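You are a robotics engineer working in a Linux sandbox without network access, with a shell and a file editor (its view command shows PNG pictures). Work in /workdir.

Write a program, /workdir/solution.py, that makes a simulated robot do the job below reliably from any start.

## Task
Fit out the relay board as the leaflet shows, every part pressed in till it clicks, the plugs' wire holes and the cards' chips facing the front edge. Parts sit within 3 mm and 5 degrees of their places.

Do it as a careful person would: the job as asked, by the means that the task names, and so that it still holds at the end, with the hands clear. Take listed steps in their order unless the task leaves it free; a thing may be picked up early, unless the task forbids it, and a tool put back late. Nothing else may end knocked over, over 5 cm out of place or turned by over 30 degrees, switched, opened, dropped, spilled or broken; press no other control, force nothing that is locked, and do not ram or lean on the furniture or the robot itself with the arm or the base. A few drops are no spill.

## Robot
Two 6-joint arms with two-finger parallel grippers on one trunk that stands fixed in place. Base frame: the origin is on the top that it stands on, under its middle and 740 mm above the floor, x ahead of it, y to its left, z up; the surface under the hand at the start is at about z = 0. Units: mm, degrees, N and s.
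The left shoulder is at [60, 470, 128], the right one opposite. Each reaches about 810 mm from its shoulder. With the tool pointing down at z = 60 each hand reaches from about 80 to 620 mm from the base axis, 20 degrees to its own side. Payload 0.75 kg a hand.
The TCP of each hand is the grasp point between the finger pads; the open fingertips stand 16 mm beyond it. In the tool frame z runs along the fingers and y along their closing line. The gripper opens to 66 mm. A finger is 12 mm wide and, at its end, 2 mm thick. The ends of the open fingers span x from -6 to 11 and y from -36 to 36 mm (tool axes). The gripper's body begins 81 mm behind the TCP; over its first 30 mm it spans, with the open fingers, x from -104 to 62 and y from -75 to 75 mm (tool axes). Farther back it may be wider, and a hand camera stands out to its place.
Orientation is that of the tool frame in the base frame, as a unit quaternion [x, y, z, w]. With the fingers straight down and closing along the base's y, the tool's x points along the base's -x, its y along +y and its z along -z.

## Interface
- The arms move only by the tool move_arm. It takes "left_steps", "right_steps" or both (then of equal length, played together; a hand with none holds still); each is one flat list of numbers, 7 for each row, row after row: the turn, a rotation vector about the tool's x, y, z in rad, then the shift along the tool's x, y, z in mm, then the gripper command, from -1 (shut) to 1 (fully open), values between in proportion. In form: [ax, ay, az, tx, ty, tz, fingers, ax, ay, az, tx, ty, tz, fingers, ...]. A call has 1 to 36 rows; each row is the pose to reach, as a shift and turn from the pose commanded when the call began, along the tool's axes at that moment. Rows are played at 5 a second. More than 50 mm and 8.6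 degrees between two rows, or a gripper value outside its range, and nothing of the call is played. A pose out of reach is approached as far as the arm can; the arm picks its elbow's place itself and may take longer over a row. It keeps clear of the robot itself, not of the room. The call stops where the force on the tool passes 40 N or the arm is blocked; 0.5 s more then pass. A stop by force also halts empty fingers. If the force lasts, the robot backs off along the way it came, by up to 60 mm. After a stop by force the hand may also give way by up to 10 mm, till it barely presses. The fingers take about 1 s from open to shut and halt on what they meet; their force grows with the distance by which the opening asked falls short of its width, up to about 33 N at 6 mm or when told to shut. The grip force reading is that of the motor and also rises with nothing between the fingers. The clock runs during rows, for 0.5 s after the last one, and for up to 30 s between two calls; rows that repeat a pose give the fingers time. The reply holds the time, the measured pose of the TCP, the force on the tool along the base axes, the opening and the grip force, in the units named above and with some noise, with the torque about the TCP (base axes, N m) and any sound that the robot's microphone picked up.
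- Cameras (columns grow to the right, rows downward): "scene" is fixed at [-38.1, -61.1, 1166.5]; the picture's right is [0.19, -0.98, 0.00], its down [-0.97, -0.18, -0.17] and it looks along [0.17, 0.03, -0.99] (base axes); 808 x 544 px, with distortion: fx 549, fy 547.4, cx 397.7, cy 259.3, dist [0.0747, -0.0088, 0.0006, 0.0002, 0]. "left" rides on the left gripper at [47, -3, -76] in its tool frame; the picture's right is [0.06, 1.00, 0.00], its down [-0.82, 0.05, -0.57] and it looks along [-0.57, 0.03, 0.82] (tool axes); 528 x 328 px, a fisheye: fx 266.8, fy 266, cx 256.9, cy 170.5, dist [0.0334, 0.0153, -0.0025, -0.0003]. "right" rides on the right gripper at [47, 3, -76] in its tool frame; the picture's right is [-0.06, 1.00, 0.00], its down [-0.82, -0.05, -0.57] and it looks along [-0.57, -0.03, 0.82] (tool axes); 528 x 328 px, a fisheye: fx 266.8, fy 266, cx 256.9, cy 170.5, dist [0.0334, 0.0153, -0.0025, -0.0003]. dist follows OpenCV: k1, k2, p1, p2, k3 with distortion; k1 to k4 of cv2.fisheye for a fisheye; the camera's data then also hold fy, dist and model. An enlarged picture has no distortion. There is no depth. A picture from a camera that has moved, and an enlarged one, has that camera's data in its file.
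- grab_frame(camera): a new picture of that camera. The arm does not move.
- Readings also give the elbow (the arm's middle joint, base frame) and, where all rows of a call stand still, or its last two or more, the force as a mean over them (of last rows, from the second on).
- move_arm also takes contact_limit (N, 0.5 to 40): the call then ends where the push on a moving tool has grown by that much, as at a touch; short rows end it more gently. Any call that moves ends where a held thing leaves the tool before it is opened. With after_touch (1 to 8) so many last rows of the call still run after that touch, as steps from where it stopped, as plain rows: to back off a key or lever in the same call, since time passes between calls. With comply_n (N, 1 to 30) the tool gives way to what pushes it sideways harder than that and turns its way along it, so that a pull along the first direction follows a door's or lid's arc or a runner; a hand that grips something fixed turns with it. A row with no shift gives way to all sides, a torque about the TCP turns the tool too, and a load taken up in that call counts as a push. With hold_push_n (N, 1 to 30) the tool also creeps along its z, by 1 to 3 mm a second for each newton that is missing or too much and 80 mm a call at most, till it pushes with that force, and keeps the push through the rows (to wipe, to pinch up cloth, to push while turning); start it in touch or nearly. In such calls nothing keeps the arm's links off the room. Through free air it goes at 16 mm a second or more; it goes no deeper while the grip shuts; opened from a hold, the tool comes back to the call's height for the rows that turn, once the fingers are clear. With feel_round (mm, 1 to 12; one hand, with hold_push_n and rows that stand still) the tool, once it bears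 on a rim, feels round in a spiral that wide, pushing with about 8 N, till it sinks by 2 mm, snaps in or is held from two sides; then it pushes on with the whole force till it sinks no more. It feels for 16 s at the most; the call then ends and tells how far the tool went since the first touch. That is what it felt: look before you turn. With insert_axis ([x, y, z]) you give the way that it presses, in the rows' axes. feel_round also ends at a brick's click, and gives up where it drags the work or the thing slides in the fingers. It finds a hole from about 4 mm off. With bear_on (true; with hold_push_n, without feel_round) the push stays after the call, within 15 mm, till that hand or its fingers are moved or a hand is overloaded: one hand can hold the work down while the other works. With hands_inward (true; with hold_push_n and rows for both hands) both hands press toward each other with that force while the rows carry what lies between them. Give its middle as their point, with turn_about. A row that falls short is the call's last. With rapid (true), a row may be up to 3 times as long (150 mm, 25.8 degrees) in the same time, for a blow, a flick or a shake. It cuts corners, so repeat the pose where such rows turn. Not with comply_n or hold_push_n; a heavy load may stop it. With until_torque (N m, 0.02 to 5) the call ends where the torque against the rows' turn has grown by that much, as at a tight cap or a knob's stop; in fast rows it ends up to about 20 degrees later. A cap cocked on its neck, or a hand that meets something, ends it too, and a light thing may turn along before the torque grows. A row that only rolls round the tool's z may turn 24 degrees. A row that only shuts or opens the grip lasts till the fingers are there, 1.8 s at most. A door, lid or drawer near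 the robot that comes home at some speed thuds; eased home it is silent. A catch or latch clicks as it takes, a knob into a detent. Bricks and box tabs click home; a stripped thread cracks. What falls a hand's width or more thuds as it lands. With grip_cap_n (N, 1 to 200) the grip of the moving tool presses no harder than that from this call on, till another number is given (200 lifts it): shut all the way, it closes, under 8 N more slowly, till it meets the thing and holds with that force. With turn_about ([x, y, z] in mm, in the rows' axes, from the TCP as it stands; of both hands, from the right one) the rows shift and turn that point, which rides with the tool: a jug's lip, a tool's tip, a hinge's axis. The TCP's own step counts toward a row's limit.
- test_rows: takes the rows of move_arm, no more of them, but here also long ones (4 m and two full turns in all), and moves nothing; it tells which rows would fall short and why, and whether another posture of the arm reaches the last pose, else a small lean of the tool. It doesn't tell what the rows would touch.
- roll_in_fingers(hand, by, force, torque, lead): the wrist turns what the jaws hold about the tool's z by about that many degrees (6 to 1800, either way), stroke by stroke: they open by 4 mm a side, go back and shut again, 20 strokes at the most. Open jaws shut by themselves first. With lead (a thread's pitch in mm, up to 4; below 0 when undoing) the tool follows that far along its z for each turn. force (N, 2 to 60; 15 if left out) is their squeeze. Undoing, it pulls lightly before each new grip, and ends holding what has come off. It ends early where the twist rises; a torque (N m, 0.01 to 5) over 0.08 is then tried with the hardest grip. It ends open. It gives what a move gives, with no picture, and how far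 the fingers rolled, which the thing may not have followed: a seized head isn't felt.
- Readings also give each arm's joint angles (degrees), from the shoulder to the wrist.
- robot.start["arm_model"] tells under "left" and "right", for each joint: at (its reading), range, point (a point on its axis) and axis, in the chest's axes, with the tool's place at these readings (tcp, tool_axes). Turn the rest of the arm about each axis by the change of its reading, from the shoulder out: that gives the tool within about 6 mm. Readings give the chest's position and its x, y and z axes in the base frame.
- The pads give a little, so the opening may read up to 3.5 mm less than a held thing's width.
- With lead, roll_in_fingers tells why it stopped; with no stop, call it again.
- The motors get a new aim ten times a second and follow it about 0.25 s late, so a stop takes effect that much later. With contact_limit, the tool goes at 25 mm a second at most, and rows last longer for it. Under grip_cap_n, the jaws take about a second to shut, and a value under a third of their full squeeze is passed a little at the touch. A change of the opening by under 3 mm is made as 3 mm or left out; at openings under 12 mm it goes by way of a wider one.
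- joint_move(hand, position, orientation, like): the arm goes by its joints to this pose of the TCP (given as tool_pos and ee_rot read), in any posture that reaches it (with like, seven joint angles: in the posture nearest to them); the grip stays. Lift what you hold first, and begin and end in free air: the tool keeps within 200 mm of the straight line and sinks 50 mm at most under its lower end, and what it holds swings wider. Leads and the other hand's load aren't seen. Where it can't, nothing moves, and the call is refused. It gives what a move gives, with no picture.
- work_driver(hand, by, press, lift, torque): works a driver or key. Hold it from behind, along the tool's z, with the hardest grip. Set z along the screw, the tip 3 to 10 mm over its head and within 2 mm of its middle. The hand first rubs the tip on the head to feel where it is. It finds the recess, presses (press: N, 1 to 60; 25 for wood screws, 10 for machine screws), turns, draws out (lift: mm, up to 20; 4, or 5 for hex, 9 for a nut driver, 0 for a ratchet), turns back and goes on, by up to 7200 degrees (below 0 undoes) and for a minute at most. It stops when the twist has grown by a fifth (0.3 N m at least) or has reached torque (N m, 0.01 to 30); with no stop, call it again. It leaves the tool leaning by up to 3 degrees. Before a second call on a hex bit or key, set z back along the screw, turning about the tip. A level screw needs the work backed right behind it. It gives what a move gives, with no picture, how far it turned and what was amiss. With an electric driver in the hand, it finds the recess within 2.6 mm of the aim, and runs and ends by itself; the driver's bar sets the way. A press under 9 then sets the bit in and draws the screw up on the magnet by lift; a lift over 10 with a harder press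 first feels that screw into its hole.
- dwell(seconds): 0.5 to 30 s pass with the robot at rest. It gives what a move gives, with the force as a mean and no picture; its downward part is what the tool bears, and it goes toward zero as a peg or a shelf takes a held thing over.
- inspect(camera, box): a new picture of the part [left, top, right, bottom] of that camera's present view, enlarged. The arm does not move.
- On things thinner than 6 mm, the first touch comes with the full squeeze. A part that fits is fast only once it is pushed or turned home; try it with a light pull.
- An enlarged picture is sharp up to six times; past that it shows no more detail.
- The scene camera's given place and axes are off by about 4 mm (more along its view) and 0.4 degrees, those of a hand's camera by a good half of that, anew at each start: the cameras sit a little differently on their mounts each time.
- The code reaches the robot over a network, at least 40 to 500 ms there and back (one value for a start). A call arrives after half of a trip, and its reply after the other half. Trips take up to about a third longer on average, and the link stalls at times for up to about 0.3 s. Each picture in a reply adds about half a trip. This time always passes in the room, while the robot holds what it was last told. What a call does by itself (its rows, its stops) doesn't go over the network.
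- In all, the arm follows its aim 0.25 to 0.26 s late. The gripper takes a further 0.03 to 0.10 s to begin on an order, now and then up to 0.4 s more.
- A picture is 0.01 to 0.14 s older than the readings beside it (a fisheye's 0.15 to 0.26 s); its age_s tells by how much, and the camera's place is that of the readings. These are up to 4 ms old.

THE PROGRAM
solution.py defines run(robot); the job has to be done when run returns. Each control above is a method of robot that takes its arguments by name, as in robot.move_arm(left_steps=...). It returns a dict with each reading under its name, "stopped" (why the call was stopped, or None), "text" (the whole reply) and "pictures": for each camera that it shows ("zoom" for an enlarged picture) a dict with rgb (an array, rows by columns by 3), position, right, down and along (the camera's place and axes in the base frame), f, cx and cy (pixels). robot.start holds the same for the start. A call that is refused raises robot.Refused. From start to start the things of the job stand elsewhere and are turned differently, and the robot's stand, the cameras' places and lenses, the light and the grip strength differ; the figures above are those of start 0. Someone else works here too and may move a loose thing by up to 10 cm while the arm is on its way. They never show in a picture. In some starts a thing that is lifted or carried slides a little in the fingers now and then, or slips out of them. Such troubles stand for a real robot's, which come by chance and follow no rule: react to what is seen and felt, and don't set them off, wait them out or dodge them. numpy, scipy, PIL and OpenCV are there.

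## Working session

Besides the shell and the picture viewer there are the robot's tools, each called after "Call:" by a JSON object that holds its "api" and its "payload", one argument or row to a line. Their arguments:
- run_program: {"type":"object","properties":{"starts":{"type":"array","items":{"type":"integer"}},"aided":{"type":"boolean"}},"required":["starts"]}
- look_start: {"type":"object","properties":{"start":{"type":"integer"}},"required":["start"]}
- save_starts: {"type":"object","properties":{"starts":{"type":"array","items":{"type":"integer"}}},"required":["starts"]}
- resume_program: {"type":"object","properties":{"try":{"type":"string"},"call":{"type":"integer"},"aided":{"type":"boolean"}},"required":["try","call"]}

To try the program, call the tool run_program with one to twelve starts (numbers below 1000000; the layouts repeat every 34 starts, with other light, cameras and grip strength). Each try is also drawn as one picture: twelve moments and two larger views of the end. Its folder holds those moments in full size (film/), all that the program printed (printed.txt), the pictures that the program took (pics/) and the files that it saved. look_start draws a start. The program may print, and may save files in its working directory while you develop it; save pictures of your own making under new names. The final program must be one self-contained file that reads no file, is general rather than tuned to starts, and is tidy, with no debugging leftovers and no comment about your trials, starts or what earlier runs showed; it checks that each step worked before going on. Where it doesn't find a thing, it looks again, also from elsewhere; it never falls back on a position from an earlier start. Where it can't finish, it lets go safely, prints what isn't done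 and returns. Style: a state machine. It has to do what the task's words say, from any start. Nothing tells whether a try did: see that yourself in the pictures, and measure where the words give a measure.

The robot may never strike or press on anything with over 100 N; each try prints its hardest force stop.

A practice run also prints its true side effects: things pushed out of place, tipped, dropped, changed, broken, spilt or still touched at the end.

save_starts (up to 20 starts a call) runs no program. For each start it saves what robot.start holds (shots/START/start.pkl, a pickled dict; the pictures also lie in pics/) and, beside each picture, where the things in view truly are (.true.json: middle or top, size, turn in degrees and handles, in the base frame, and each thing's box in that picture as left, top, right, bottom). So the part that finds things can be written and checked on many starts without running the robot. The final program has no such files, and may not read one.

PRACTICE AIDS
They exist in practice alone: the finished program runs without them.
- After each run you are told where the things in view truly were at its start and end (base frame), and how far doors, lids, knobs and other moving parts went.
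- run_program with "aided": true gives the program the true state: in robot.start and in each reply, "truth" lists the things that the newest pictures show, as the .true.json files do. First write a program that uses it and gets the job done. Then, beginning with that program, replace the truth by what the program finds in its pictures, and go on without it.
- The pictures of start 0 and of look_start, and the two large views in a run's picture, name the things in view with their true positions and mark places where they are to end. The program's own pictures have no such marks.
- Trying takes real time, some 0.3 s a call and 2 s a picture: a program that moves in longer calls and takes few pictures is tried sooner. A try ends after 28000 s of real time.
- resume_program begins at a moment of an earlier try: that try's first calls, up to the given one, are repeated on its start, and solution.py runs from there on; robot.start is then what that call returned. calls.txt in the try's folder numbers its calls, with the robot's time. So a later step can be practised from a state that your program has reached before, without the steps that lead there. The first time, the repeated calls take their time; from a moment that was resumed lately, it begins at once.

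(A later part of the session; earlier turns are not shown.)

```bash
cd /workdir; cat src/h_job.py
```

```text
# ---------------------------------------------------------------- the job

CALIBRATION_VIEWS = ((0, 0, 0, 190), (55, 5, 10, 150), (-55, 5, -10, 150), (0, -25, 0, 130), (0, 25, 0, 170),
                     (100, 10, 0, 190), (-25, -10, 22, 230), (25, 0, -22, 120), (-100, 15, 0, 150))
SURVEY_VIEWS = ((500, 400, 0, -20), (470, 200, 0, -15), (370, 230, 0, 0), (270, 230, 0, 10), (160, 130, 0, 10),
                (60, 190, -20, 15), (130, 260, -90, 10), (230, 480, 0, 10), (360, 480, 0, 5), (170, 640, 45, 10))
OPEN_HAND = finger_points(66, 2.5)
SUNK = 2.8


def load(part, move):
    """Points over the fingers and the part between them, in the tool frame."""
    return np.vstack([finger_points(round(move.span), 2.5), carry(inverse(move.hold), surface_points(part.kind.corners, 12))])


class Job:
    """The state machine: each state does its step, checks it and names the next state."""

    def __init__(self, robot):
        self.robot = robot
        self.arms = [Arm(robot, name) for name in ("left", "right")]
        self.rng = np.random.default_rng(0)
        self.board = self.leaflet = None
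        self.furniture = Room()
        self.loose, self.mounted = [], {}
        self.tries = collections.Counter()
        self.parked = set()
        self.socket = self.part = self.move = None
        self.held = False

    def run(self):
        state = self.locate
        while state is not None:
            note('STATE', state.__name__)
            try:
                state = state()
            except Stopped as trouble:
                note('STOPPED', trouble)
                state = self.recover

    # ------------------------------------------------------------ moving about

    def room(self, without=None):
        room = Room(self.furniture.heights)
        for part in self.loose + list(self.mounted.values()):
            if part is not without:
                room.add(part.corners)
        return room

    def airspace(self, without=None):
        """The room as if the tallest part might stand anywhere."""
        room = self.room(without)
        np.maximum(room.heights, TALLEST_PART, out=room.heights)
        return room

    def way(self, arm, pose, onward=()):
        """A clear way for the hand to a pose, from which it could also go on through the onward ones, or None."""
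        stops = [arm.solve(stop) for stop in (pose, *onward)]
        if any(stop is None for stop in stops):
            return None
        laden = self.held and arm is self.move.arm
        room, points = (self.airspace(self.part), load(self.part, self.move)) if laden else (self.airspace(), OPEN_HAND)
        rest = [q for a, b in zip(stops, stops[1:]) for q in arm.line(a, b) or [b]]
        routes = itertools.islice(room.routes(arm, arm.aim, stops[0], points), 6)
        return next((path for path in routes if arm.passes(path, rest)), None)

    def take_turn(self, arm):
        """Gets the other arm out of this one's way."""
        for other in self.arms:
            if other is not arm:
                self.park(other)

    def travel(self, arm, pose, opening=None):
        self.take_turn(arm)
        self.follow(arm, self.way(arm, pose), opening)

    def follow(self, arm, path, opening):
        if path is None:
            raise Stopped("no clear way")
        self.parked.discard(arm)
        arm.glide(path, opening)

    def park(self, arm):
        if arm not in self.parked:
            self.follow(arm, self.way(arm, facing((260, 480 * arm.side, 230), 0, 0)), FULL_OPENING)
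            self.parked.add(arm)

    def visit(self, arm, poses):
        """Takes the open hand to the first of these poses that it can get to; gives that pose or None."""
        room = self.airspace()
        for pose in poses:
            if arm.solve(pose) is not None and room.free(pose, OPEN_HAND):
                self.take_turn(arm)
                path = self.way(arm, pose)
                if path is not None:
                    self.follow(arm, path, FULL_OPENING)
                    return pose
        return None

    # ------------------------------------------------------------ the board

    def furnish(self, tall_things=()):
        """Maps what stands fixed: the robot, the board, the leaflet and other tall things."""
        self.furniture = room = Room()
        for corners in ROBOT_BODY + list(tall_things):
            room.add(corners)
        for corners in [*HOLDER, *BENCH_BOUNDS, *(socket.housing().corners for socket in SOCKETS)]:
            room.add(carry(self.board, corners))
        for w in np.arange(0, LEAFLET_LENGTH, 12):
            room.add(carry(self.leaflet, box((w * 0.5 - 4, 250), LEAFLET_WIDTH + 16, (0, (w + 12) * 0.866))))

    def locate(self):
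        """Finds the board and the leaflet roughly, from the scene camera."""
        for arm in self.arms:
            arm.anchor()
            self.park(arm)
        for _ in range(3):
            picture = self.robot.grab_frame(camera="scene")["pictures"]["scene"]
            view = View(picture, given_pose(picture))
            (self.board, board_match), (self.leaflet, leaflet_match) = find_board(view), find_leaflet(view)
            note('board', self.board[:2, 3], board_match, 'leaflet', self.leaflet[:2, 3], leaflet_match)
            if board_match > 0.4 and leaflet_match > 0.3:
                self.furnish()
                return self.calibrate
        return self.finish

    def calibrate(self):
        """Learns each arm's errors from pictures of its fingertips and of the board."""
        sights, rough = [], self.board
        for arm in self.arms:
            view = arm.look((257, 150), 125)
            tips = measure_fingertips(view, arm.width)
            for yaw, tilt, roll, back in CALIBRATION_VIEWS:
                turn = turn_z(yaw - 30 * arm.side) @ turn_x(roll) @ facing((0, 0, 0), 0, tilt, back) @ shift(25)
                places = (carry(self.board, (-25, y * arm.side, 0)) for y in (30, 55, 80, 105))
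                if self.visit(arm, (shift(*place) @ turn for place in places)) is None:
                    continue
                guess = self.board if arm.errors.any() else find_board(arm.look())[0]
                close = arm.look((257, 125), 125)
                edges = measure_board(close, guess)
                if edges is not None:
                    sights += [(arm, close, edges, False)] + [(arm, view, tips, True)] * 3 * (tips is not None)
                    tips = None
                    self.board, residual = calibrate(self.arms, self.board, sights)
                    note(arm.name, len(edges.points), f'{residual:.2f}', self.board[:2, 3], arm.errors)
            if sum(sight[0] is arm and not sight[3] for sight in sights) < 4:
                self.tries["calibrate"] += 1
                return self.calibrate if self.tries["calibrate"] < 3 else self.finish
        self.leaflet = self.board @ inverse(rough) @ self.leaflet
        self.furnish()
        dump(kind='board', board=self.board, leaflet=self.leaflet)  # note
        return self.take_stock

    # ------------------------------------------------------------ finding parts

    def missing(self):
        wanted = collections.Counter(socket.takes for socket in SOCKETS if socket.name not in self.mounted)
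        return [KINDS[name] for name in wanted - collections.Counter(part.kind.name for part in self.loose)]

    def survey(self, arm, place, yaw, tilt):
        """A wide look at the table round a place, or None where the arm cannot get there."""
        poses = (facing(place, yaw + turn, tilt + lean, back) @ shift(-10)
                 for lean in (0, -15, 15, -30) for turn in (0, 40, -40, 90, -90) for back in (230, 170))
        if self.visit(arm, poses) is None:
            return None
        hidden = [carry(self.board, box(220, 334, (-BOARD_TOP, 12))),
                  leaflet_points(self.leaflet, (-218, 218), (-4, LEAFLET_LENGTH)).reshape(-1, 3)]
        hidden += [part.corners for part in self.mounted.values()] + ROBOT_BODY[1:]
        return Survey(arm.look(), hidden, self.board[0, 3] + 140)

    def follow_up(self, surveys, dismissed):
        """Examines the spots of these surveys that no known part accounts for, the plainest to see first."""
        spots = [spot for survey in surveys for spot in survey.spots]
        spots.sort(key=lambda spot: (spot[0] <= DARK) * 1000 + np.linalg.norm((spot[1] - spot[2])[:2]))
        for shade, place, eye in spots:
            ray = (place - eye) / np.linalg.norm(place - eye)
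            known = [part.middle for part in self.loose] + dismissed
            explained = any(np.linalg.norm(np.cross(point - eye, ray)) < 23 for point in known)
            on_bench = (np.abs(carry(inverse(self.board), place)[:2]) < WORK_AREA).all()
            on_bench &= self.furniture.at(self.furniture.heights, place) < 100
            wanted = any(SHADE[solid.colour] == shade for kind in self.missing() for solid in kind.solids)
            if on_bench and wanted and not explained:
                if self.examine(place) is None:
                    dismissed.append(place)

    def take_stock(self):
        """Surveys each side of the table and examines what lies there."""
        tall_things, dismissed = [], []
        jitter = 35 * min(self.tries["stock"], 2)
        for arm in self.arms[::-1]:
            surveys = []
            for x, y, yaw, tilt in SURVEY_VIEWS if self.missing() else ():
                place = np.array([x, y * arm.side, 0]) + jitter * self.rng.uniform(-1, 1, 3) * [1, 1, 0]
                place[1] = np.clip(place[1], self.board[1, 3] - 560, self.board[1, 3] + 560)
                survey = self.survey(arm, place, yaw * arm.side + jitter * self.rng.uniform(-1, 1), tilt)
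                if survey is not None:
                    surveys.append(survey)
            if not self.tries["stock"]:
                tall_things += [thing for survey in surveys for thing in survey.tall]
                self.furnish(tall_things)
            self.follow_up(surveys, dismissed)
        self.tries["stock"] += 1
        note('missing', [k.name for k in self.missing()])
        return self.take_stock if self.missing() and self.tries["stock"] < 2 else self.choose

    def viewpoints(self, arm, place, part, taken):
        """Poses from which to see a part, unlike those taken: its ends if it lies, else its corners."""
        outward = heading(place - arm.shoulder[:3, 3])
        if part is None:
            angles = [(turn + outward, tilt) for tilt in (-15, 8) for turn in (0, 60, -60, 120, -120, 180)]
        else:
            axis = heading(part.pose[:, 0 if abs(part.pose[2, 2]) > 0.9 else 2])
            turns = (40, 140, -40, -140) if abs(part.pose[2, 2]) > 0.9 else (18, -162, -25, 155, 50, -130, -50, 130)
            angles = [(axis + turn, tilt) for tilt in (-24, -10) for turn in turns]
            angles += [(outward + turn, 10) for turn in (0, 90, -90)]
        angles += [(outward + turn, tilt) for tilt in (-30, -42) for turn in (0, 35, -35)]
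        for yaw, tilt in angles:
            for back in (95, 130):
                pose = facing(place, yaw, tilt, back)
                eye = carry(pose, arm.mount[:3, 3])
                if all(np.linalg.norm(eye - other) > 55 for other in taken):
                    yield pose

    def examine(self, place):
        """Looks at a place from several sides till it is sure what lies there; keeps and gives that part."""
        arms = sorted(self.arms, key=lambda arm: np.linalg.norm(place - arm.shoulder[:3, 3]) + 80 * (arm in self.parked))
        best, best_rating, readings, taken, blanks = None, 0.0, [], [], 0
        while len(taken) < 7 and blanks < 3:
            arm = next((arm for arm in arms if self.visit(arm, self.viewpoints(arm, place, best, taken)) is not None), None)
            if arm is None:
                break
            view = arm.look_at(box(64, 64, 44) + place, 0)
            taken.append(view.pose[:3, 3])
            readings = Reader(view, place).read(self.missing(), [part for part in readings[:3] if part.cover > 0.6])
            rating = rate(readings)
            note('read', place, f'{rating:.2f}', [(p.kind.name, int(p.score), round(p.fit, 2), round(p.cover, 2)) for p in readings[:2]])
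            blanks += rating < 0.1 and best is None
            if rating > max(best_rating, 0.1):
                best, best_rating, place = readings[0], rating, readings[0].middle
            if rating >= 1:
                break
        if best_rating < 0.4:
            return None
        best.fresh = True
        self.loose = [part for part in self.loose if np.linalg.norm(part.middle - best.middle) > 12] + [best]
        note('found', best.kind.name, best.middle, best.pose[:3, 2], heading(best.pose[:, 1]))
        return best

    def search(self):
        """The part is not where it was thought to be: looks at that place, then round it."""
        place = self.part.middle * [1, 1, 0] + [0, 0, 12]
        self.loose = [part for part in self.loose if part is not self.part]
        kind, dismissed = self.part.kind, []
        arm = min(self.arms, key=lambda arm: np.linalg.norm(place - arm.shoulder[:3, 3]))
        for offset in ((0, 0), (90, 0), (-90, 0), (0, 130), (0, -130)):
            survey = self.survey(arm, place + [*offset, 0], 0, 5)
            if survey is not None:
                self.follow_up([survey], dismissed)
            if kind not in self.missing():
                break
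        return self.choose

    # ------------------------------------------------------------ one part at a time

    def choose(self):
        """Takes the next empty socket in the leaflet's order and plans the next move toward filling it."""
        todo = [socket for socket in SOCKETS if socket.name not in self.mounted and self.tries[socket.name] < 20]
        todo = only(todo, self.tries)  # note
        if not todo:
            return self.finish
        self.socket = todo[0]
        self.tries[self.socket.name] += 1
        seat = self.board @ self.socket.seat()
        parts = sorted((part for part in self.loose if part.kind.name == self.socket.takes),
                       key=lambda part: (not part.upright, gap(part.pose, seat)))
        if not parts:
            self.tries[self.socket.name] += 4
            return self.take_stock
        neighbours = sorted((part for part in self.loose if part not in parts and gap(part.pose, parts[0].pose) < 110),
                            key=lambda part: gap(part.pose, parts[0].pose))
        chores = [(part, Planner.carry_on) for part in self.loose if part not in parts and self.hemmed_in(part)]
        chores += [(part, Planner.next_move) for part in parts] + [(part, Planner.carry_on) for part in neighbours]
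        for self.part, chore in chores:
            self.move = self.plan(chore)
            if self.move is not None:
                note('PLAN', self.socket.name, chore.__name__, self.part.kind.name, self.move.arm.name, self.move.inserts, f'{self.move.cost:.1f}', self.part.middle, self.move.target[:3, 3], 'tilt', [round(math.degrees(math.acos(min(1, -(p @ self.move.hold)[2, 2])))) for p in (self.part.pose, self.move.target)], self.move.span)
                return self.approach
            self.part.roomy = True
        self.tries[self.socket.name] += 4
        self.loose.remove(parts[0])
        self.examine(parts[0].middle)
        return self.choose

    def planner(self, part, room):
        """The planner for a part; it goes to the socket in hand, or else to the next one of its kind."""
        socket = next(socket for socket in (self.socket, *SOCKETS)
                      if socket.takes == part.kind.name and socket.name not in self.mounted)
        return Planner(self.arms, room, part, self.board @ socket.seat(), self.rng)

    def hemmed_in(self, part):
        """Whether the parts that go on the board before this one would leave the hand no way to it."""
        if not part.roomy:
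            room = Room(self.furniture.heights)
            for socket in itertools.takewhile(lambda socket: socket.takes != part.kind.name, SOCKETS):
                room.add(carry(self.board @ socket.seat(), KINDS[socket.takes].corners))
            pickups = self.planner(part, room).pickups(part, SMALL_TILTS + LARGE_TILTS)
            part.roomy = next((move for move in pickups if move.cost < 12), None) is not None
        return not part.roomy

    def plan(self, chore):
        """The planner's best move of which the robot allows every stretch, or None."""
        part, room = self.part, self.room(self.part)
        for _ in range(25):
            move = chore(self.planner(part, room))
            if move is None:
                break
            arm, take, put = move.arm, part.pose @ move.hold, move.target @ move.hold
            lifted, hover = shift(z=LIFT) @ take, shift(z=LIFT) @ put
            self.take_turn(arm)
            if not self.held and self.way(arm, take @ shift(z=-STAND_OFF), (take, lifted)) is None:
                arm.barred.append(arm.solve(take))
            elif self.way(arm, hover, (put, put @ shift(z=-STAND_OFF))) is None:
                arm.barred.append(arm.solve(put))
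            elif self.held or any(self.airspace(part).routes(arm, arm.solve(lifted), arm.solve(hover), load(part, move))):
                return move
            else:
                arm.barred.append(arm.solve(take if move.inserts else put))
            note('barred', arm.name, arm.barred[-1], part.middle, move.target[:3, 3])
        return None

    def approach(self):
        """Stands off the part and checks where it is."""
        part, move, arm = self.part, self.move, self.move.arm
        self.travel(arm, part.pose @ move.hold @ shift(z=-STAND_OFF), FULL_OPENING)
        readings = Reader(arm.look_at(part.corners, 14), part.middle).read([part.kind], [part])
        same = next((reading for reading in readings if reading.like(part)), None)
        note('pre', [(p.like(part), int(p.score), round(p.fit, 2), round(p.cover, 2)) for p in readings[:3]], same and same.middle - part.middle)
        if same is not None and same.fit > 0.5 and same.score > readings[0].score - 25:
            moved = np.linalg.norm(same.middle - part.middle)
            part.pose = same.pose @ turn_z(180 * (same.pose[:3, 1] @ part.pose[:3, 1] < 0))
            return self.grasp if moved < 5 else self.choose
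        if part.fresh and part.doubted:
            return self.grasp
        self.loose.remove(part)
        found = self.examine(part.middle)
        if found is None:
            return self.search
        found.doubted = found.like(part) and np.linalg.norm(found.middle - part.middle) < 3
        return self.choose

    def grasp(self):
        """Goes in along the fingers, shuts them and lifts the part."""
        part, move, arm = self.part, self.move, self.move.arm
        tool = part.pose @ move.hold
        part.fresh, part.roomy = False, True
        arm.glide(arm.straight([tool @ shift(z=-48)], 7), self.loose_grip(tool))
        arm.play(arm.straight([tool, tool, tool], 7))
        note('at grasp', carry(tool, FINGERTIP) - carry(arm.pose, FINGERTIP), arm.push)
        arm.play([arm.aim] * 3, 0)
        note('width', arm.width, move.span, arm.reply[arm.name + '_grip_force'])
        if not self.holding():
            raise Stopped("the fingers did not meet the part")
        self.held = True
        move.hold = squeezed(part.kind, inverse(part.pose) @ arm.pose)
        arm.glide(arm.straight([shift(z=rise) @ tool for rise in (6, 12, LIFT)], 25))
        self.check_hold()
        return self.insert if move.inserts else self.set_down

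    def loose_grip(self, tool):
        """The opening at which the fingers pass both the part and its neighbours."""
        return self.move.span + 2 * (self.room(self.part).grip_gap(tool, self.move.span) or 2.5)

    def holding(self):
        return -4.5 < self.move.arm.width - self.move.span < 2.5

    def check_hold(self):
        """Measures how the part sits in the fingers; tells whether it could."""
        kind, move, arm = self.part.kind, self.move, self.move.arm
        if not self.holding():
            raise Stopped("the part is no longer in the fingers")
        view = arm.look_at(carry(arm.pose @ inverse(move.hold), kind.corners), 14)
        dump(kind='hold', name=kind.name, hold=move.hold, n=view.n)  # note
        hold, fit = measure_hold(view, kind, move.hold)
        note('hold', kind.name, f'{fit:.2f}', step_of(inverse(hold) @ move.hold @ shift(*FINGERTIP))[:3] - FINGERTIP, step_of(inverse(hold) @ move.hold)[3:])
        if fit > 0.5:
            move.hold = hold
        return fit > 0.5

    def let_go(self, tool):
        """Opens the fingers a little at this pose and draws them back along their length."""
        arm = self.move.arm
        arm.play(arm.straight([tool, tool]))
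        arm.play([arm.aim] * 2, self.loose_grip(tool))
        self.held = False
        arm.play(arm.straight([tool @ shift(z=-back) for back in (6, 13, 21, 30, 44, 60, STAND_OFF)]))

    def set_down(self):
        """Puts the part on the table, where it can be taken by a better hold or by the other hand."""
        part, move, arm = self.part, self.move, self.move.arm
        self.travel(arm, shift(z=LIFT) @ move.target @ move.hold)
        self.check_hold()
        tool = shift(z=0.2) @ move.target @ move.hold
        arm.glide(arm.straight([shift(z=22) @ tool], 10))
        arm.play(arm.straight([tool, tool], 5))
        note('set', self.offset(), arm.push)
        if not self.holding():
            raise Stopped("the part is no longer in the fingers")
        part.pose = move.target
        self.let_go(tool)
        return self.choose

    def insert(self):
        """Brings the part's foot just over its socket."""
        move, arm, socket = self.move, self.move.arm, self.socket
        self.travel(arm, shift(z=max(socket.depth + 40, LIFT - 8)) @ move.target @ move.hold)
        self.check_hold()
        v = arm.look((257, 125), 125)  # note
        dump(kind='hover', socket=socket.name, hold=move.hold, target=move.target, n=v.n, mounted={k: p.pose for k, p in self.mounted.items()})  # note
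        arm.glide(arm.straight([shift(z=socket.depth + 16) @ move.target @ move.hold], 10))
        note('hover', self.offset())
        return self.press

    def offset(self):
        """Where the part in the fingers is, from its target."""
        return step_of(inverse(self.move.target) @ self.move.arm.pose @ inverse(self.move.hold))

    def press(self):
        """Lowers the part into its socket, feels for the way in and pushes till it clicks."""
        move, arm, socket = self.move, self.move.arm, self.socket
        entered = shift(z=socket.depth - 3) @ move.target @ move.hold
        arm.sounds.clear()
        arm.play(arm.straight([entered, entered], 4))
        note('press rim', self.offset(), arm.reply[arm.name + '_contact_force'], arm.width)
        height = math.inf
        while not arm.latched and SUNK < self.offset()[2] < height - 0.8:
            height = self.offset()[2]
            arm.feel_in(3 + min(move.misses, 2))
            note('press feel', self.offset(), arm.reply[arm.name + '_contact_force'], arm.width)
        for force in (24, 31):
            if not arm.latched and self.offset()[2] < min(socket.depth - 1, 8):
                arm.bear_down(force)
                note('press bear', force, self.offset(), arm.reply[arm.name + '_contact_force'], arm.width)
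        return self.release if arm.latched else self.withdraw

    def withdraw(self):
        """The part has not clicked: lifts it out, for another try or for a new hold."""
        move, arm = self.move, self.move.arm
        height = self.offset()[2]
        arm.glide(arm.straight([shift(z=max(height, 0) + rise) @ move.target @ move.hold for rise in (4, 12, 24, 45)], 12))
        arm.anchor()
        move.misses += 1
        if move.misses > 2:
            raise Stopped("the part does not go into its socket")
        return self.insert

    def release(self):
        """Leaves the part in its socket; it counts as fitted unless it was heard to come loose."""
        part, move, arm = self.part, self.move, self.move.arm
        part.pose = move.target
        self.loose.remove(part)
        self.mounted[self.socket.name] = part
        note('MOUNTED', self.socket.name)
        self.let_go(shift(z=np.clip(self.offset()[2], -1, 3)) @ move.target @ move.hold)
        arm.anchor()
        if not arm.latched:
            self.loose.append(self.mounted.pop(self.socket.name))
        arm.play([arm.aim] * 2, FULL_OPENING)  # note
        arm.look_at(self.part.corners, 25)  # note
        return self.choose

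    # ------------------------------------------------------------ trouble and the end

    def recover(self):
        """Gets the hand clear after a stop; puts down what it still holds, or looks for what it lost."""
        self.tries["recover"] += 1
        if self.tries["recover"] > 30:
            return self.finish
        if self.held and not self.holding():
            self.held, self.part.pose = False, self.move.arm.pose @ inverse(self.move.hold)
        for arm in self.arms:
            if arm not in self.parked:
                if not self.held and arm.opening == 0:
                    arm.play([arm.aim] * 2, max(arm.width, self.move.span) + 8)
                goal = arm.raised(arm.aim, min(arm.pose[2, 3] + 60, 150))
                if goal is not None:
                    arm.glide(arm.line(arm.aim, goal, 10) or [arm.aim])
                arm.anchor()
        if self.move is None:
            return self.take_stock if all(arm.errors.any() for arm in self.arms) else self.locate
        if not self.held:
            return self.search if self.part in self.loose else self.choose
        self.check_hold()
        self.part.pose = self.move.arm.pose @ inverse(self.move.hold)
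        holding = replace(self.move, inserts=False, misses=0)
        move = self.plan(lambda planner: planner.carry_on([holding]))
        if move is None:
            return self.finish
        self.move = move
        return self.set_down

    def finish(self):
        """Puts down what a hand may still hold and takes both hands away."""
        if self.tries["finish"] < 3:
            self.tries["finish"] += 1
            if self.held:
                arm = self.move.arm
                for _ in range(6):
                    if arm.bear_down(8):
                        break
                self.let_go(arm.pose)
            for arm in self.arms:
                self.park(arm)
        return None


def run(robot):
    robot = Rec(robot)  # note
    job = Job(robot)
    job.run()
    left = [socket.name for socket in SOCKETS if socket.name not in job.mounted]
    print("Not fitted: " + ", ".join(left) if left else "All parts are in.")
    print('cpu', round(time.process_time()), 'clock', _state['clock'], 'calls', _state['n'])  # note
```

```bash
cd /workdir; cat src/a_geometry.py src/c_board.py
```

```text
"""Fits out the relay board: heat sinks, converter, relays, cards, fuses and plugs.

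Lengths are in mm and angles in degrees; a pose is a 4x4 matrix in the base frame.
"""
import collections
import functools
import itertools
import math
import re
from dataclasses import dataclass, field, replace

import cv2
import numpy as np
from scipy.spatial.transform import Rotation

cv2.setNumThreads(1)


# ---------------------------------------------------------------- geometry

def shift(x=0.0, y=0.0, z=0.0):
    return np.array([[1.0, 0, 0, x], [0, 1, 0, y], [0, 0, 1, z], [0, 0, 0, 1]])


def turn_x(angle):
    c, s = math.cos(math.radians(angle)), math.sin(math.radians(angle))
    return np.array([[1, 0, 0, 0], [0, c, -s, 0], [0, s, c, 0], [0, 0, 0, 1]])


def turn_y(angle):
    c, s = math.cos(math.radians(angle)), math.sin(math.radians(angle))
    return np.array([[c, 0, s, 0], [0, 1, 0, 0], [-s, 0, c, 0], [0, 0, 0, 1]])


def turn_z(angle):
    c, s = math.cos(math.radians(angle)), math.sin(math.radians(angle))
    return np.array([[c, -s, 0, 0], [s, c, 0, 0], [0, 0, 1, 0], [0, 0, 0, 1]])


def pose_of(position, rotation):
    pose = np.eye(4)
    pose[:3, :3], pose[:3, 3] = rotation, position
    return pose


def nudge(step):
    """The pose for six numbers: a shift and a rotation vector."""
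    return pose_of(step[:3], cv2.Rodrigues(np.radians(np.asarray(step[3:6], float)))[0])


def step_of(pose):
    return np.r_[pose[:3, 3], Rotation.from_matrix(pose[:3, :3]).as_rotvec(degrees=True)]


def inverse(pose):
    back = pose[:3, :3].T
    return pose_of(-back @ pose[:3, 3], back)


def carry(pose, points):
    return np.asarray(points, float) @ pose[:3, :3].T + pose[:3, 3]


def heading(vector):
    return math.degrees(math.atan2(vector[1], vector[0]))


def gap(a, b):
    """The level distance between two poses."""
    return math.hypot(a[0, 3] - b[0, 3], a[1, 3] - b[1, 3])


def box(xs, ys, zs):
    """The corners of a box; a single number stands for that size about zero."""
    spans = [(-s / 2, s / 2) if np.isscalar(s) else s for s in (xs, ys, zs)]
    return np.array(list(itertools.product(*spans)), float)


def robust_fit(residuals, spread, noise, start=None, rounds=4):
    """Least squares that discounts outliers; spread is how far from zero each unknown may lie."""
    spread = np.asarray(spread, float)
    x = np.zeros(len(spread)) if start is None else np.array(start, float)
    for _ in range(rounds):
        r = residuals(x)
        slopes = np.stack([residuals(x + d) - r for d in np.eye(len(x)) * 0.01], 1) / 0.01
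        weighted = slopes.T / (noise ** 2 + r ** 2)
        x -= np.linalg.solve(weighted @ slopes + np.diag(spread ** -2), weighted @ r + x / spread ** 2)
    return x


DOWN = turn_y(180)
# ---------------------------------------------------------------- the board
# Its frame lies in the middle of its top face, x toward the rear edge and y to the left.

BOARD_TOP = 24.0
HOLDER = (box(222, 336, (-BOARD_TOP, -17)), box(202, 326, (-BOARD_TOP, 4)),
          box(211, (146, 164), (-BOARD_TOP, 4)), box(211, (-164, -146), (-BOARD_TOP, 4)))
BENCH_BOUNDS = (box((425, 600), 1800, (0, 900)), box(1000, (770, 1000), (0, 900)), box(1000, (-1000, -770), (0, 900)))
WORK_AREA = (360, 635)
COLUMNS = (115.0, 60.0, 5.0, -50.0)

ORANGE, BLUE, PINK, RED = (195, 95, 35), (45, 85, 190), (215, 115, 160), (190, 45, 40)
YELLOW, GREEN, MINT = (205, 175, 35), (45, 150, 70), (75, 165, 105)
BLACK, GREY, SILVER, CREAM = (20, 20, 20), (62, 62, 64), (140, 142, 140), (190, 188, 165)
LACQUER, TABLE = (42, 88, 52), (145, 143, 128)


@dataclass
class Socket:
    """A place on the board, what it takes, and the outer size of its housing."""
    name: str
    takes: str
    x: float
    y: float
    size: tuple
    colour: tuple
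    floor: float = 1.5

    @property
    def depth(self):
        return self.size[2] - self.floor

    def seat(self):
        """The pose, on the board, of a part that is home."""
        return shift(self.x, self.y, self.floor)

    def housing(self):
        depth, width, height = self.size
        return Solid(box(depth, width, (0, height)) + [self.x, self.y, 0], self.colour)


SOCKETS = (
    Socket("Q1", "heat sink", 75.5, 110.0, (4.5, 16.0, 24.0), BLACK),
    Socket("Q2", "heat sink", 75.5, 55.0, (4.5, 16.0, 24.0), BLACK),
    Socket("DC-DC", "converter", 75.5, -26.0, (30.9, 56.5, 8.5), BLACK),
    Socket("K2", "orange relay", 25.0, COLUMNS[1], (27.2, 33.7, 10.0), GREY),
    Socket("K3", "orange relay", 25.0, COLUMNS[2], (27.2, 33.7, 10.0), GREY),
    Socket("K1", "blue relay", 25.0, COLUMNS[0], (27.2, 33.7, 10.0), GREY),
    Socket("K4", "blue relay", 25.0, COLUMNS[3], (27.2, 33.7, 10.0), GREY),
    Socket("CONTROL", "control card", 56.0, -109.0, (17.7, 47.7, 10.0), CREAM),
    Socket("NETWORK", "network card", -19.0, -109.0, (17.7, 37.7, 10.0), CREAM),
    Socket("F1", "pink fuse", -25.0, COLUMNS[0], (18.7, 21.7, 11.0), BLACK),
    Socket("F2", "green fuse", -25.0, COLUMNS[1], (18.7, 21.7, 11.0), BLACK),
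    Socket("F3", "red fuse", -25.0, COLUMNS[2], (18.7, 21.7, 11.0), BLACK),
    Socket("F4", "yellow fuse", -25.0, COLUMNS[3], (18.7, 21.7, 11.0), BLACK),
    Socket("X1", "three-way plug", -75.0, COLUMNS[0], (17.7, 28.6, 10.0), MINT),
    Socket("X2", "five-way plug", -75.0, COLUMNS[1], (17.7, 43.8, 10.0), MINT),
    Socket("X3", "two-way plug", -75.0, COLUMNS[2], (17.7, 20.95, 10.0), MINT),
    Socket("X4", "four-way plug", -75.0, COLUMNS[3], (17.7, 36.2, 10.0), MINT),
)
MARKS = [Solid(box(5.25, 12.3, (0, 0)) + [x, y + 8.0, 0], colour)
         for x, colours in ((6.5, (BLUE, ORANGE, ORANGE, BLUE)), (-39.5, (PINK, GREEN, RED, YELLOW)))
         for y, colour in zip(COLUMNS, colours)]
LANDMARKS = [socket.housing() for socket in SOCKETS] + MARKS
BRIGHT = [solid.colour for solid in LANDMARKS if max(solid.colour) > 100]


def find_board(view):
    """A first guess of the board's pose from one picture, and how well it matches."""
    cell = 3.0
    grid = level_grid((0, 620), (-450, 450), BOARD_TOP + 4, cell)
    seen = tint(cv2.GaussianBlur(view.resample(grid), (0, 0), 0.8))
    seen[~view.shows(grid)] = tint(TABLE)
    plate = [Solid(box(200, 296, (0, 0)), LACQUER)]
    best = (None, -1.0)
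    for yaw in range(-30, 31, 3):
        model = np.full((100, 124, 3), TABLE, np.uint8)
        for solid in plate + LANDMARKS:
            corners = carry(turn_z(yaw), solid.corners)[:, 1::-1] / cell + [62, 50]
            cv2.fillConvexPoly(model, cv2.convexHull((corners * 8).astype(np.int32)), solid.colour, shift=3)
        scores = cv2.matchTemplate(seen, tint(cv2.GaussianBlur(model, (0, 0), 1.0)), cv2.TM_CCOEFF_NORMED)
        _, score, _, (column, row) = cv2.minMaxLoc(scores)
        if score > best[1]:
            best = (shift(*grid[row + 50, column + 62, :2], BOARD_TOP) @ turn_z(yaw), score)
    return best


def match_landmarks(view, board, reach):
    """Finds each socket and colour mark up to reach pixels from where it should be."""
    colours = np.array([solid.colour for solid in LANDMARKS] + [LACQUER], np.uint8)
    model = tint(cv2.GaussianBlur(colours[view.owners(LANDMARKS, board)], (0, 0), 1.5))
    seen = tint(cv2.copyMakeBorder(cv2.GaussianBlur(view.rgb, (0, 0), 1.5), *[reach] * 4, cv2.BORDER_REPLICATE))
    points, pixels = [], []
    for solid in LANDMARKS:
        corners = carry(board, solid.corners)
        if view.shows(corners, 9).all():
            outline = view.project(corners)
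            (u0, v0), (u1, v1) = outline.min(0).astype(int) - 7, outline.max(0).astype(int) + 8
            window = seen[v0:v1 + 2 * reach, u0:u1 + 2 * reach]
            _, score, _, at = cv2.minMaxLoc(cv2.matchTemplate(window, model[v0:v1, u0:u1], cv2.TM_CCOEFF_NORMED))
            if score > 0.4:
                points += [solid.corners.mean(0)] * 2
                pixels += [view.project(corners.mean(0)) + at - reach] * 2
    normals = np.tile(np.eye(2), (len(points) // 2, 1))
    return Edges(np.reshape(points, (-1, 3)), np.reshape(pixels, (-1, 2)), normals, len(points))


def measure_board(view, guess):
    """The edges of the landmarks in a picture of the bare board, or None where they do not fit."""
    board = guess
    for reach in (36, 14):
        found = match_landmarks(view, board, reach)
        if found.sought < 10:
            return None
        board = board @ nudge(robust_fit(lambda x: found.misses(view, board @ nudge(x)),
                                         (15, 15, 10, 3, 3, 3), reach / 8, rounds=6))
    board, _ = fit_edges(view, lambda pose, reach: view.find_edges(LANDMARKS, pose, reach),
                         lambda x: board @ nudge(x), (5, 5, 5, 3, 3, 3), (6, 3))
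    edges = view.find_edges(LANDMARKS, board, 3, only=BRIGHT)
    board = board @ nudge(robust_fit(lambda x: edges.misses(view, board @ nudge(x)), (5, 5, 5, 3, 3, 3), 0.4))
    fitting = (np.abs(edges.misses(view, board)) < 0.8).sum()
    return edges if fitting > max(40, 0.6 * edges.sought) else None
```

```bash
cd /workdir; cat src/e_parts.py
```

```text
# ---------------------------------------------------------------- the parts
# A part's frame lies in the middle of its foot, z toward its top, x toward its back, y along its width.

PLAIN, DARK = 0, 1
HUES = {PINK: (-60, 14), RED: (14, 42), ORANGE: (42, 72), YELLOW: (72, 105), GREEN: (140, 215), BLUE: (215, 290)}
SHADE = {colour: index + 2 for index, colour in enumerate(HUES)}
SHADE.update({MINT: SHADE[GREEN], BLACK: DARK, SILVER: PLAIN})
UP, FRONT = np.array([0.0, 0, 1]), np.array([-1.0, 0, 0])


def shades(rgb, detail=1):
    """Sorts pixels into plain, dark and the six hues, with the table as the measure of light and cast.

    Paler spots up to detail pixels wide count as plain."""
    plain = (np.linalg.norm((tint(rgb) - tint(TABLE))[..., :3], axis=-1) < 0.2) & (rgb.min(-1) > 60)
    table = np.median(rgb[plain], axis=0) if plain.mean() > 0.05 else np.array(TABLE)
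    red, green, blue = np.moveaxis(np.log(rgb * ((143, 141, 134) / table).astype(np.float32) + 12), -1, 0)
    a, b = (red - green) / math.sqrt(2), (red + green - 2 * blue) / math.sqrt(6)
    hue = (np.degrees(np.arctan2(b, a)) + 60) % 360 - 60
    result = ((red + green + blue) / 3 < math.log(56)).astype(np.uint8)
    chroma = np.hypot(a, b)
    vivid = chroma > np.maximum(0.65 * cv2.morphologyEx(chroma, cv2.MORPH_CLOSE, np.ones((detail, detail))), 0.19)
    for colour, (low, high) in HUES.items():
        result[vivid & (hue >= low) & (hue < high)] = SHADE[colour]
    return result


@dataclass
class Decal:
    """A patch on a face in which the given share of pixels has not the body's colour."""
    corners: np.ndarray
    normal: np.ndarray
    share: float


def rim(corners, normal):
    """The four creases round a flat rectangle: two ends and the normal of its face each."""
    ring = np.unique(corners, axis=0)[[0, 1, 3, 2]]
    return [(a, b, normal) for a, b in zip(ring, np.roll(ring, -1, 0))]


def block(depth, width, height):
    """A box with a chamfer round its foot."""
    return np.vstack([box(depth - 2, width - 2, (0, 0))[::2], box(depth, width, (1, height))])


@dataclass(eq=False)
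class Kind:
    """A sort of part; bite is how far the fingers reach down it, lean how far it tips over to lie.

    grips tells for each axis how unwelcome a grip along it is."""
    name: str
    solids: list
    bite: float
    decals: list = field(default_factory=list)
    creases: list = field(default_factory=list)
    keyed: bool = False
    lean: float = 90.0
    grips: tuple = (0.5, 0, 0.5)

    def __post_init__(self):
        self.corners = np.vstack([solid.corners for solid in self.solids])
        self.size = np.ptp(self.corners, axis=0)
        self.middle = UP * self.size[2] / 2
        self.shade = SHADE[self.solids[0].colour]
        self.body = np.vstack([solid.corners for solid in self.solids if solid.corners[:, 2].max() > self.middle[2]])
        turns = [np.eye(4), turn_y(self.lean), turn_y(-self.lean)]
        if self.lean == 90:
            turns = turns[:2] + [turn_x(90), turn_x(180), turns[2], turn_x(-90)]
        self.rests = [self.grounded(turn @ shift(*-self.middle)) for turn in turns]
        self.distinct_rests = self.rests if self.keyed else self.rests[:4]

    def grounded(self, pose):
        return shift(z=-carry(pose, self.corners)[:, 2].min()) @ pose

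    def edges(self, view, pose, reach):
        if self.shade == PLAIN:
            return view.seek(*view.along(self.creases, pose)[:2], pose, reach)
        return view.find_edges(self.solids, pose, reach)


def relay(name, colour):
    return Kind(name, [Solid(block(21.5, 28.1, 34.1), colour)], 17, [Decal(box(13, 21, (34, 34)), UP, 0.35)])


def fuse(name, colour):
    solids = [Solid(block(13.1, 16.1, 25.4), colour), Solid(box(10.8, 13.8, (25.4, 26.6)), colour)]
    return Kind(name, solids, 13, [Decal(box(6, 10.5, (26.6, 26.6)), UP, 0.85)])


def plug(name, ways):
    width, places = 7.62 * ways, (np.arange(ways) - (ways - 1) / 2) * 7.62
    disc = np.array([(2.5 * math.cos(a), 2.5 * math.sin(a), 25) for a in np.radians(np.arange(0, 360, 30))])
    screws = [Decal(disc + [1.9, y, 0], UP, 0.9) for y in places]
    holes = [Decal(box((-9, -9), 5.2, (11.2, 19)) + [0, y, 0], FRONT, 0.9) for y in places]
    solids = [Solid(box(17.7, width - 0.3, (9.5, 25)), MINT), Solid(block(12.1, width + 0.1, 9.5), MINT)]
    return Kind(name, solids, 12, screws + holes, keyed=True)


def card(name, colour, plug_width):
    solids = [Solid(box(1.55, 47.8, (11.1, 46)), colour), Solid(block(12, plug_width, 11.1), BLACK)]
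    chips = [Decal(box((-1, -1), ys, zs), FRONT, share) for ys, zs, share in (
        ((-4, 21), (14, 42), 0.25), ((-20, -7), (26.3, 40.3), 0.92), ((-19, -7.7), (14.5, 20), 0.9))]
    return Kind(name, solids, 20, chips, keyed=True, lean=96.3, grips=(None, 0, 15))


def heat_sink():
    """Its slot runs right through and widens to a funnel at the foot."""
    fins = [box(24, 1.3, (0, 34)) + [0, y, 0] for y in np.linspace(-14.35, 14.35, 7)]
    solids = [Solid(corners, BLACK) for corners in [box(11.6, 22.6, (0, 34)), box(2, 28, (0, 34))] + fins]
    creases = [crease for fin in fins for side in (-1, 1)
               for crease in rim(fin[fin[:, 0] == 12 * side], -side * FRONT)[::2]]
    mouths = rim(box(5.5, 16.8, (34, 34)), UP) + rim(box(8, 19.2, (0, 0)), -UP)
    return Kind("heat sink", solids, 18, creases=creases + mouths * 2)


def converter():
    body = box(25.4, 50.8, (0, 19))
    creases = rim(box(17, 36, (19, 19)), UP) + rim(body[body[:, 2] > 0], UP)
    for axis, side in itertools.product((0, 1), (-1, 1)):
        creases += rim(body[body[:, axis] * side > 0], np.eye(3)[axis] * side)
    return Kind("converter", [Solid(body, SILVER)], 8.5, creases=creases)


KINDS = {kind.name: kind for kind in (
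    heat_sink(), converter(), relay("orange relay", ORANGE), relay("blue relay", BLUE),
    card("control card", GREEN, 42), card("network card", BLUE, 32),
    fuse("pink fuse", PINK), fuse("green fuse", GREEN), fuse("red fuse", RED), fuse("yellow fuse", YELLOW),
    plug("two-way plug", 2), plug("three-way plug", 3), plug("four-way plug", 4), plug("five-way plug", 5))}
LETTERING = (11.8, 28.3)


@dataclass(eq=False)
class Part:
    """A part and its pose; score, cover and fit tell how well a picture bears that out."""
    kind: Kind
    pose: np.ndarray
    score: float = 0.0
    cover: float = 0.0
    fit: float = 0.0
    fresh: bool = False
    doubted: bool = False
    roomy: bool = False

    @property
    def corners(self):
        return carry(self.pose, self.kind.corners)

    @property
    def middle(self):
        return carry(self.pose, self.kind.middle)

    @property
    def upright(self):
        return self.pose[2, 2] > 0.95

    def like(self, other):
        """Whether both are the same part, lying the same way."""
        agree = np.diag(self.pose[:3, :3].T @ other.pose[:3, :3])
        return self.kind is other.kind and agree[2] > 0.9 and (agree[1] if self.kind.keyed else abs(agree[1])) > 0.9


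def lettering(rgb, scale, depth=0.5):
    """Where a picture with this many pixels to a millimetre shows fine dark print."""
    level = np.log(cv2.GaussianBlur(rgb.max(-1), (0, 0), 0.15 * scale).astype(np.float32) + 12)
    size = int(3 * scale) | 1
    return cv2.morphologyEx(level, cv2.MORPH_BLACKHAT, np.ones((size, size), np.uint8)) > depth


def patches(mask, join):
    """The pixels of each patch of a mask; those less than join pixels apart count as one."""
    count, index = cv2.connectedComponents(cv2.dilate(mask.astype(np.uint8), np.ones((join, join), np.uint8)))
    pixels, owners = np.argwhere(mask), index[mask > 0]
    return [pixels[owners == i] for i in range(1, count)]


class Reader:
    """Tells which part a close picture shows near a place, and how it lies."""
    COARSE = 3
    RAYS = np.array([(math.cos(a), math.sin(a)) for a in np.radians(np.arange(0, 360, 10))])
    SPINS = np.array([turn_z(yaw) for yaw in range(0, 360, 4)])

    def __init__(self, view, place):
        self.view, self.place = view, place
        self.scale = view.scale(place)
        self.clear = view.blind[1::self.COARSE, 1::self.COARSE] == 0
        coarse = cv2.resize(view.rgb, self.clear.shape[::-1], interpolation=cv2.INTER_AREA)
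        self.shades = shades(coarse, int(7 * self.scale / self.COARSE) | 1)

    def blobs(self):
        """The shade and the pixels of each patch of colour, nearest to the place first."""
        aim, scale = self.view.project(self.place), self.scale / self.COARSE
        found = []
        for shade in np.unique(self.shades[self.shades > PLAIN]):
            mask = ((self.shades == shade) & self.clear).astype(np.uint8)
            mask = cv2.morphologyEx(mask, cv2.MORPH_OPEN, np.ones((2, 2), np.uint8), anchor=(0, 0))
            found += [(shade, (pixels[:, ::-1] + 1.5) * self.COARSE - 0.5) for pixels in patches(mask, 5)
                      if len(pixels) > 25 * scale ** 2]
        return sorted(found, key=lambda blob: np.linalg.norm(blob[1] - aim, axis=1).min())

    def guesses(self, kind, shade, pixels):
        """Ways for a part to lie so that its solids of this shade fill the hull of these pixels."""
        corners = np.vstack([solid.corners for solid in kind.solids if SHADE[solid.colour] == shade])
        reach = (pixels @ self.RAYS.T).max(0)
        for rest in kind.distinct_rests:
            points = np.einsum("nij,kj->nki", self.SPINS[:, :3, :3], carry(rest, corners))
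            level = points[0, :, 2].mean()
            wanted = self.view.on_level(reach @ self.RAYS / 18, level)
            places = np.tile(wanted * [1, 1, 0], (len(points), 1))
            for _ in range(3):
                model = (self.view.project(points + places[:, None]) @ self.RAYS.T).max(1)
                places += wanted - self.view.on_level(model @ self.RAYS / 18, level)
            miss = np.abs(model - reach).mean(1) / self.scale
            for i in np.flatnonzero((miss <= np.roll(miss, 1)) & (miss < np.roll(miss, -1))):
                yield miss[i], Part(kind, shift(*places[i]) @ self.SPINS[i] @ rest)

    def converters(self):
        """A converter under each patch of print that has the size of its lettering."""
        kind = KINDS["converter"]
        for pixels in patches(lettering(self.view.rgb, self.scale) & (self.view.blind == 0), int(4 * self.scale)):
            points = self.view.on_level(pixels[:, ::-1], kind.size[2])[:, :2].astype(np.float32)
            (x, y), size, yaw = cv2.minAreaRect(points)
            if np.abs(np.sort(size) - LETTERING).max() < 2.0:
                yield Part(kind, shift(x, y) @ turn_z(yaw + 90 * (size[0] > size[1])))

    def settle(self, part, reaches=(2.0, 0.8, 0.4)):
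        """Shifts and turns the part on the table till its edges fit; reaches are in mm."""
        middle, start = part.middle, part.pose
        part.pose, part.fit = fit_edges(
            self.view, lambda pose, reach: part.kind.edges(self.view, pose, reach),
            lambda x: shift(*(middle + [x[0], x[1], 0])) @ turn_z(x[2]) @ shift(*-middle) @ start,
            (6, 6, 12), [max(int(r * self.scale), 3) for r in reaches])

    def contrasts(self, creases, pose, span=0.5):
        """The step of brightness across each of the creases in sight."""
        points, normals, indices = self.view.along(creases, pose)
        if not len(points):
            return np.zeros(0)
        offsets = np.array([-span, span]) * self.scale
        level = np.log(self.view.across(self.view.project(carry(pose, points)), normals, offsets).mean(2) + 8)
        return np.array([abs(np.median(np.diff(level[indices == i]))) for i in np.unique(indices)])

    def weigh(self, part):
        """Scores the part by the area of the picture that speaks for it, less what speaks against it."""
        view, kind = self.view, part.kind
        creases = np.minimum(self.contrasts(kind.creases, part.pose) / 0.25, 1)
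        if kind.shade == PLAIN:
            part.cover, part.score = 1.0, 1000 + 50 * creases.sum()
            return
        owners = view.owners(kind.solids, part.pose)
        foreign = np.full(owners.shape, 0.04, np.float32)
        eye = carry(inverse(part.pose), view.pose[:3, 3])
        for decal in kind.decals:
            if (eye - decal.corners[0]) @ decal.normal > 0:
                view.paint(foreign, carry(part.pose, decal.corners), decal.share)
        owners, foreign = (a[1::self.COARSE, 1::self.COARSE] for a in (owners, foreign))
        inside = (owners >= 0) & self.clear
        seen, foreign = self.shades[inside], foreign[inside]
        matches = seen == np.array([SHADE[solid.colour] for solid in kind.solids])[owners[inside]]
        odds = np.where(matches, (1 - foreign) / 0.04, foreign / np.where(seen == DARK, 0.08, 0.9))
        part.score = np.log(odds).sum() * (self.COARSE / self.scale) ** 2 / 3.2
        part.score += 15 * (creases - 0.4).sum() + 60 * part.fit
        part.cover = matches[foreign < 0.1].sum() / max((foreign < 0.1).sum(), 1)

    def read(self, kinds, seeds=()):
        """All likely readings of the picture, the best first."""
        guesses = list(self.converters()) if KINDS["converter"] in kinds else []
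        for shade, pixels in self.blobs()[:2]:
            found = [guess for kind in kinds if shade in [SHADE[solid.colour] for solid in kind.solids]
                     for guess in self.guesses(kind, shade, pixels)]
            guesses += [part for miss, part in sorted(found, key=lambda guess: guess[0])[:16] if miss < 4]
        guesses = [part for part in guesses if np.linalg.norm((part.middle - self.place)[:2]) < 25]
        for part in guesses:
            self.weigh(part)
        guesses = sorted(guesses, key=lambda part: -part.score)[:8] + [Part(part.kind, part.pose) for part in seeds]
        for part in guesses:
            self.settle(part)
            self.weigh(part)
        return sorted(guesses, key=lambda part: -part.score)


def rate(readings):
    """How far the best of these readings can be trusted: 1 or more is sure."""
    if not readings:
        return 0.0
    best = readings[0]
    margin = best.score - next((other.score for other in readings if not other.like(best)), 0)
    quality = min(best.fit / 0.6, (best.cover - 0.5) / 0.25, 1)
    return max(quality, 0) * min(0.5 + margin / 56, 1)


def squeezed(kind, hold):
    """A hold once the pads have squared and centred the part."""
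    axis = np.abs(hold[:3, 1]).argmax()
    wanted = np.eye(3)[axis] * np.sign(hold[axis, 1])
    result = nudge(np.r_[0, 0, 0, np.degrees(np.cross(hold[:3, 1], wanted))])
    result = shift(*kind.middle) @ result @ shift(*-kind.middle) @ hold
    result[axis, 3] = kind.middle[axis]
    return result


def measure_hold(view, kind, hold):
    """The hold that a picture of the part in the fingers shows, and the share of its edges that fit."""
    pads = shift(*FINGERTIP * [1, 1, 0.6])
    scale = view.scale(view.tool[:3, 3])
    pose, fit = fit_edges(view, lambda pose, reach: kind.edges(view, pose, reach),
                          lambda x: view.tool @ pads @ nudge(x) @ inverse(hold @ pads), (1.5, 0.4, 0.7, 0.5, 3, 0.7),
                          [max(int(reach * scale), 3) for reach in (2.0, 1.0, 0.5, 0.3)])
    return inverse(pose) @ view.tool, fit
```

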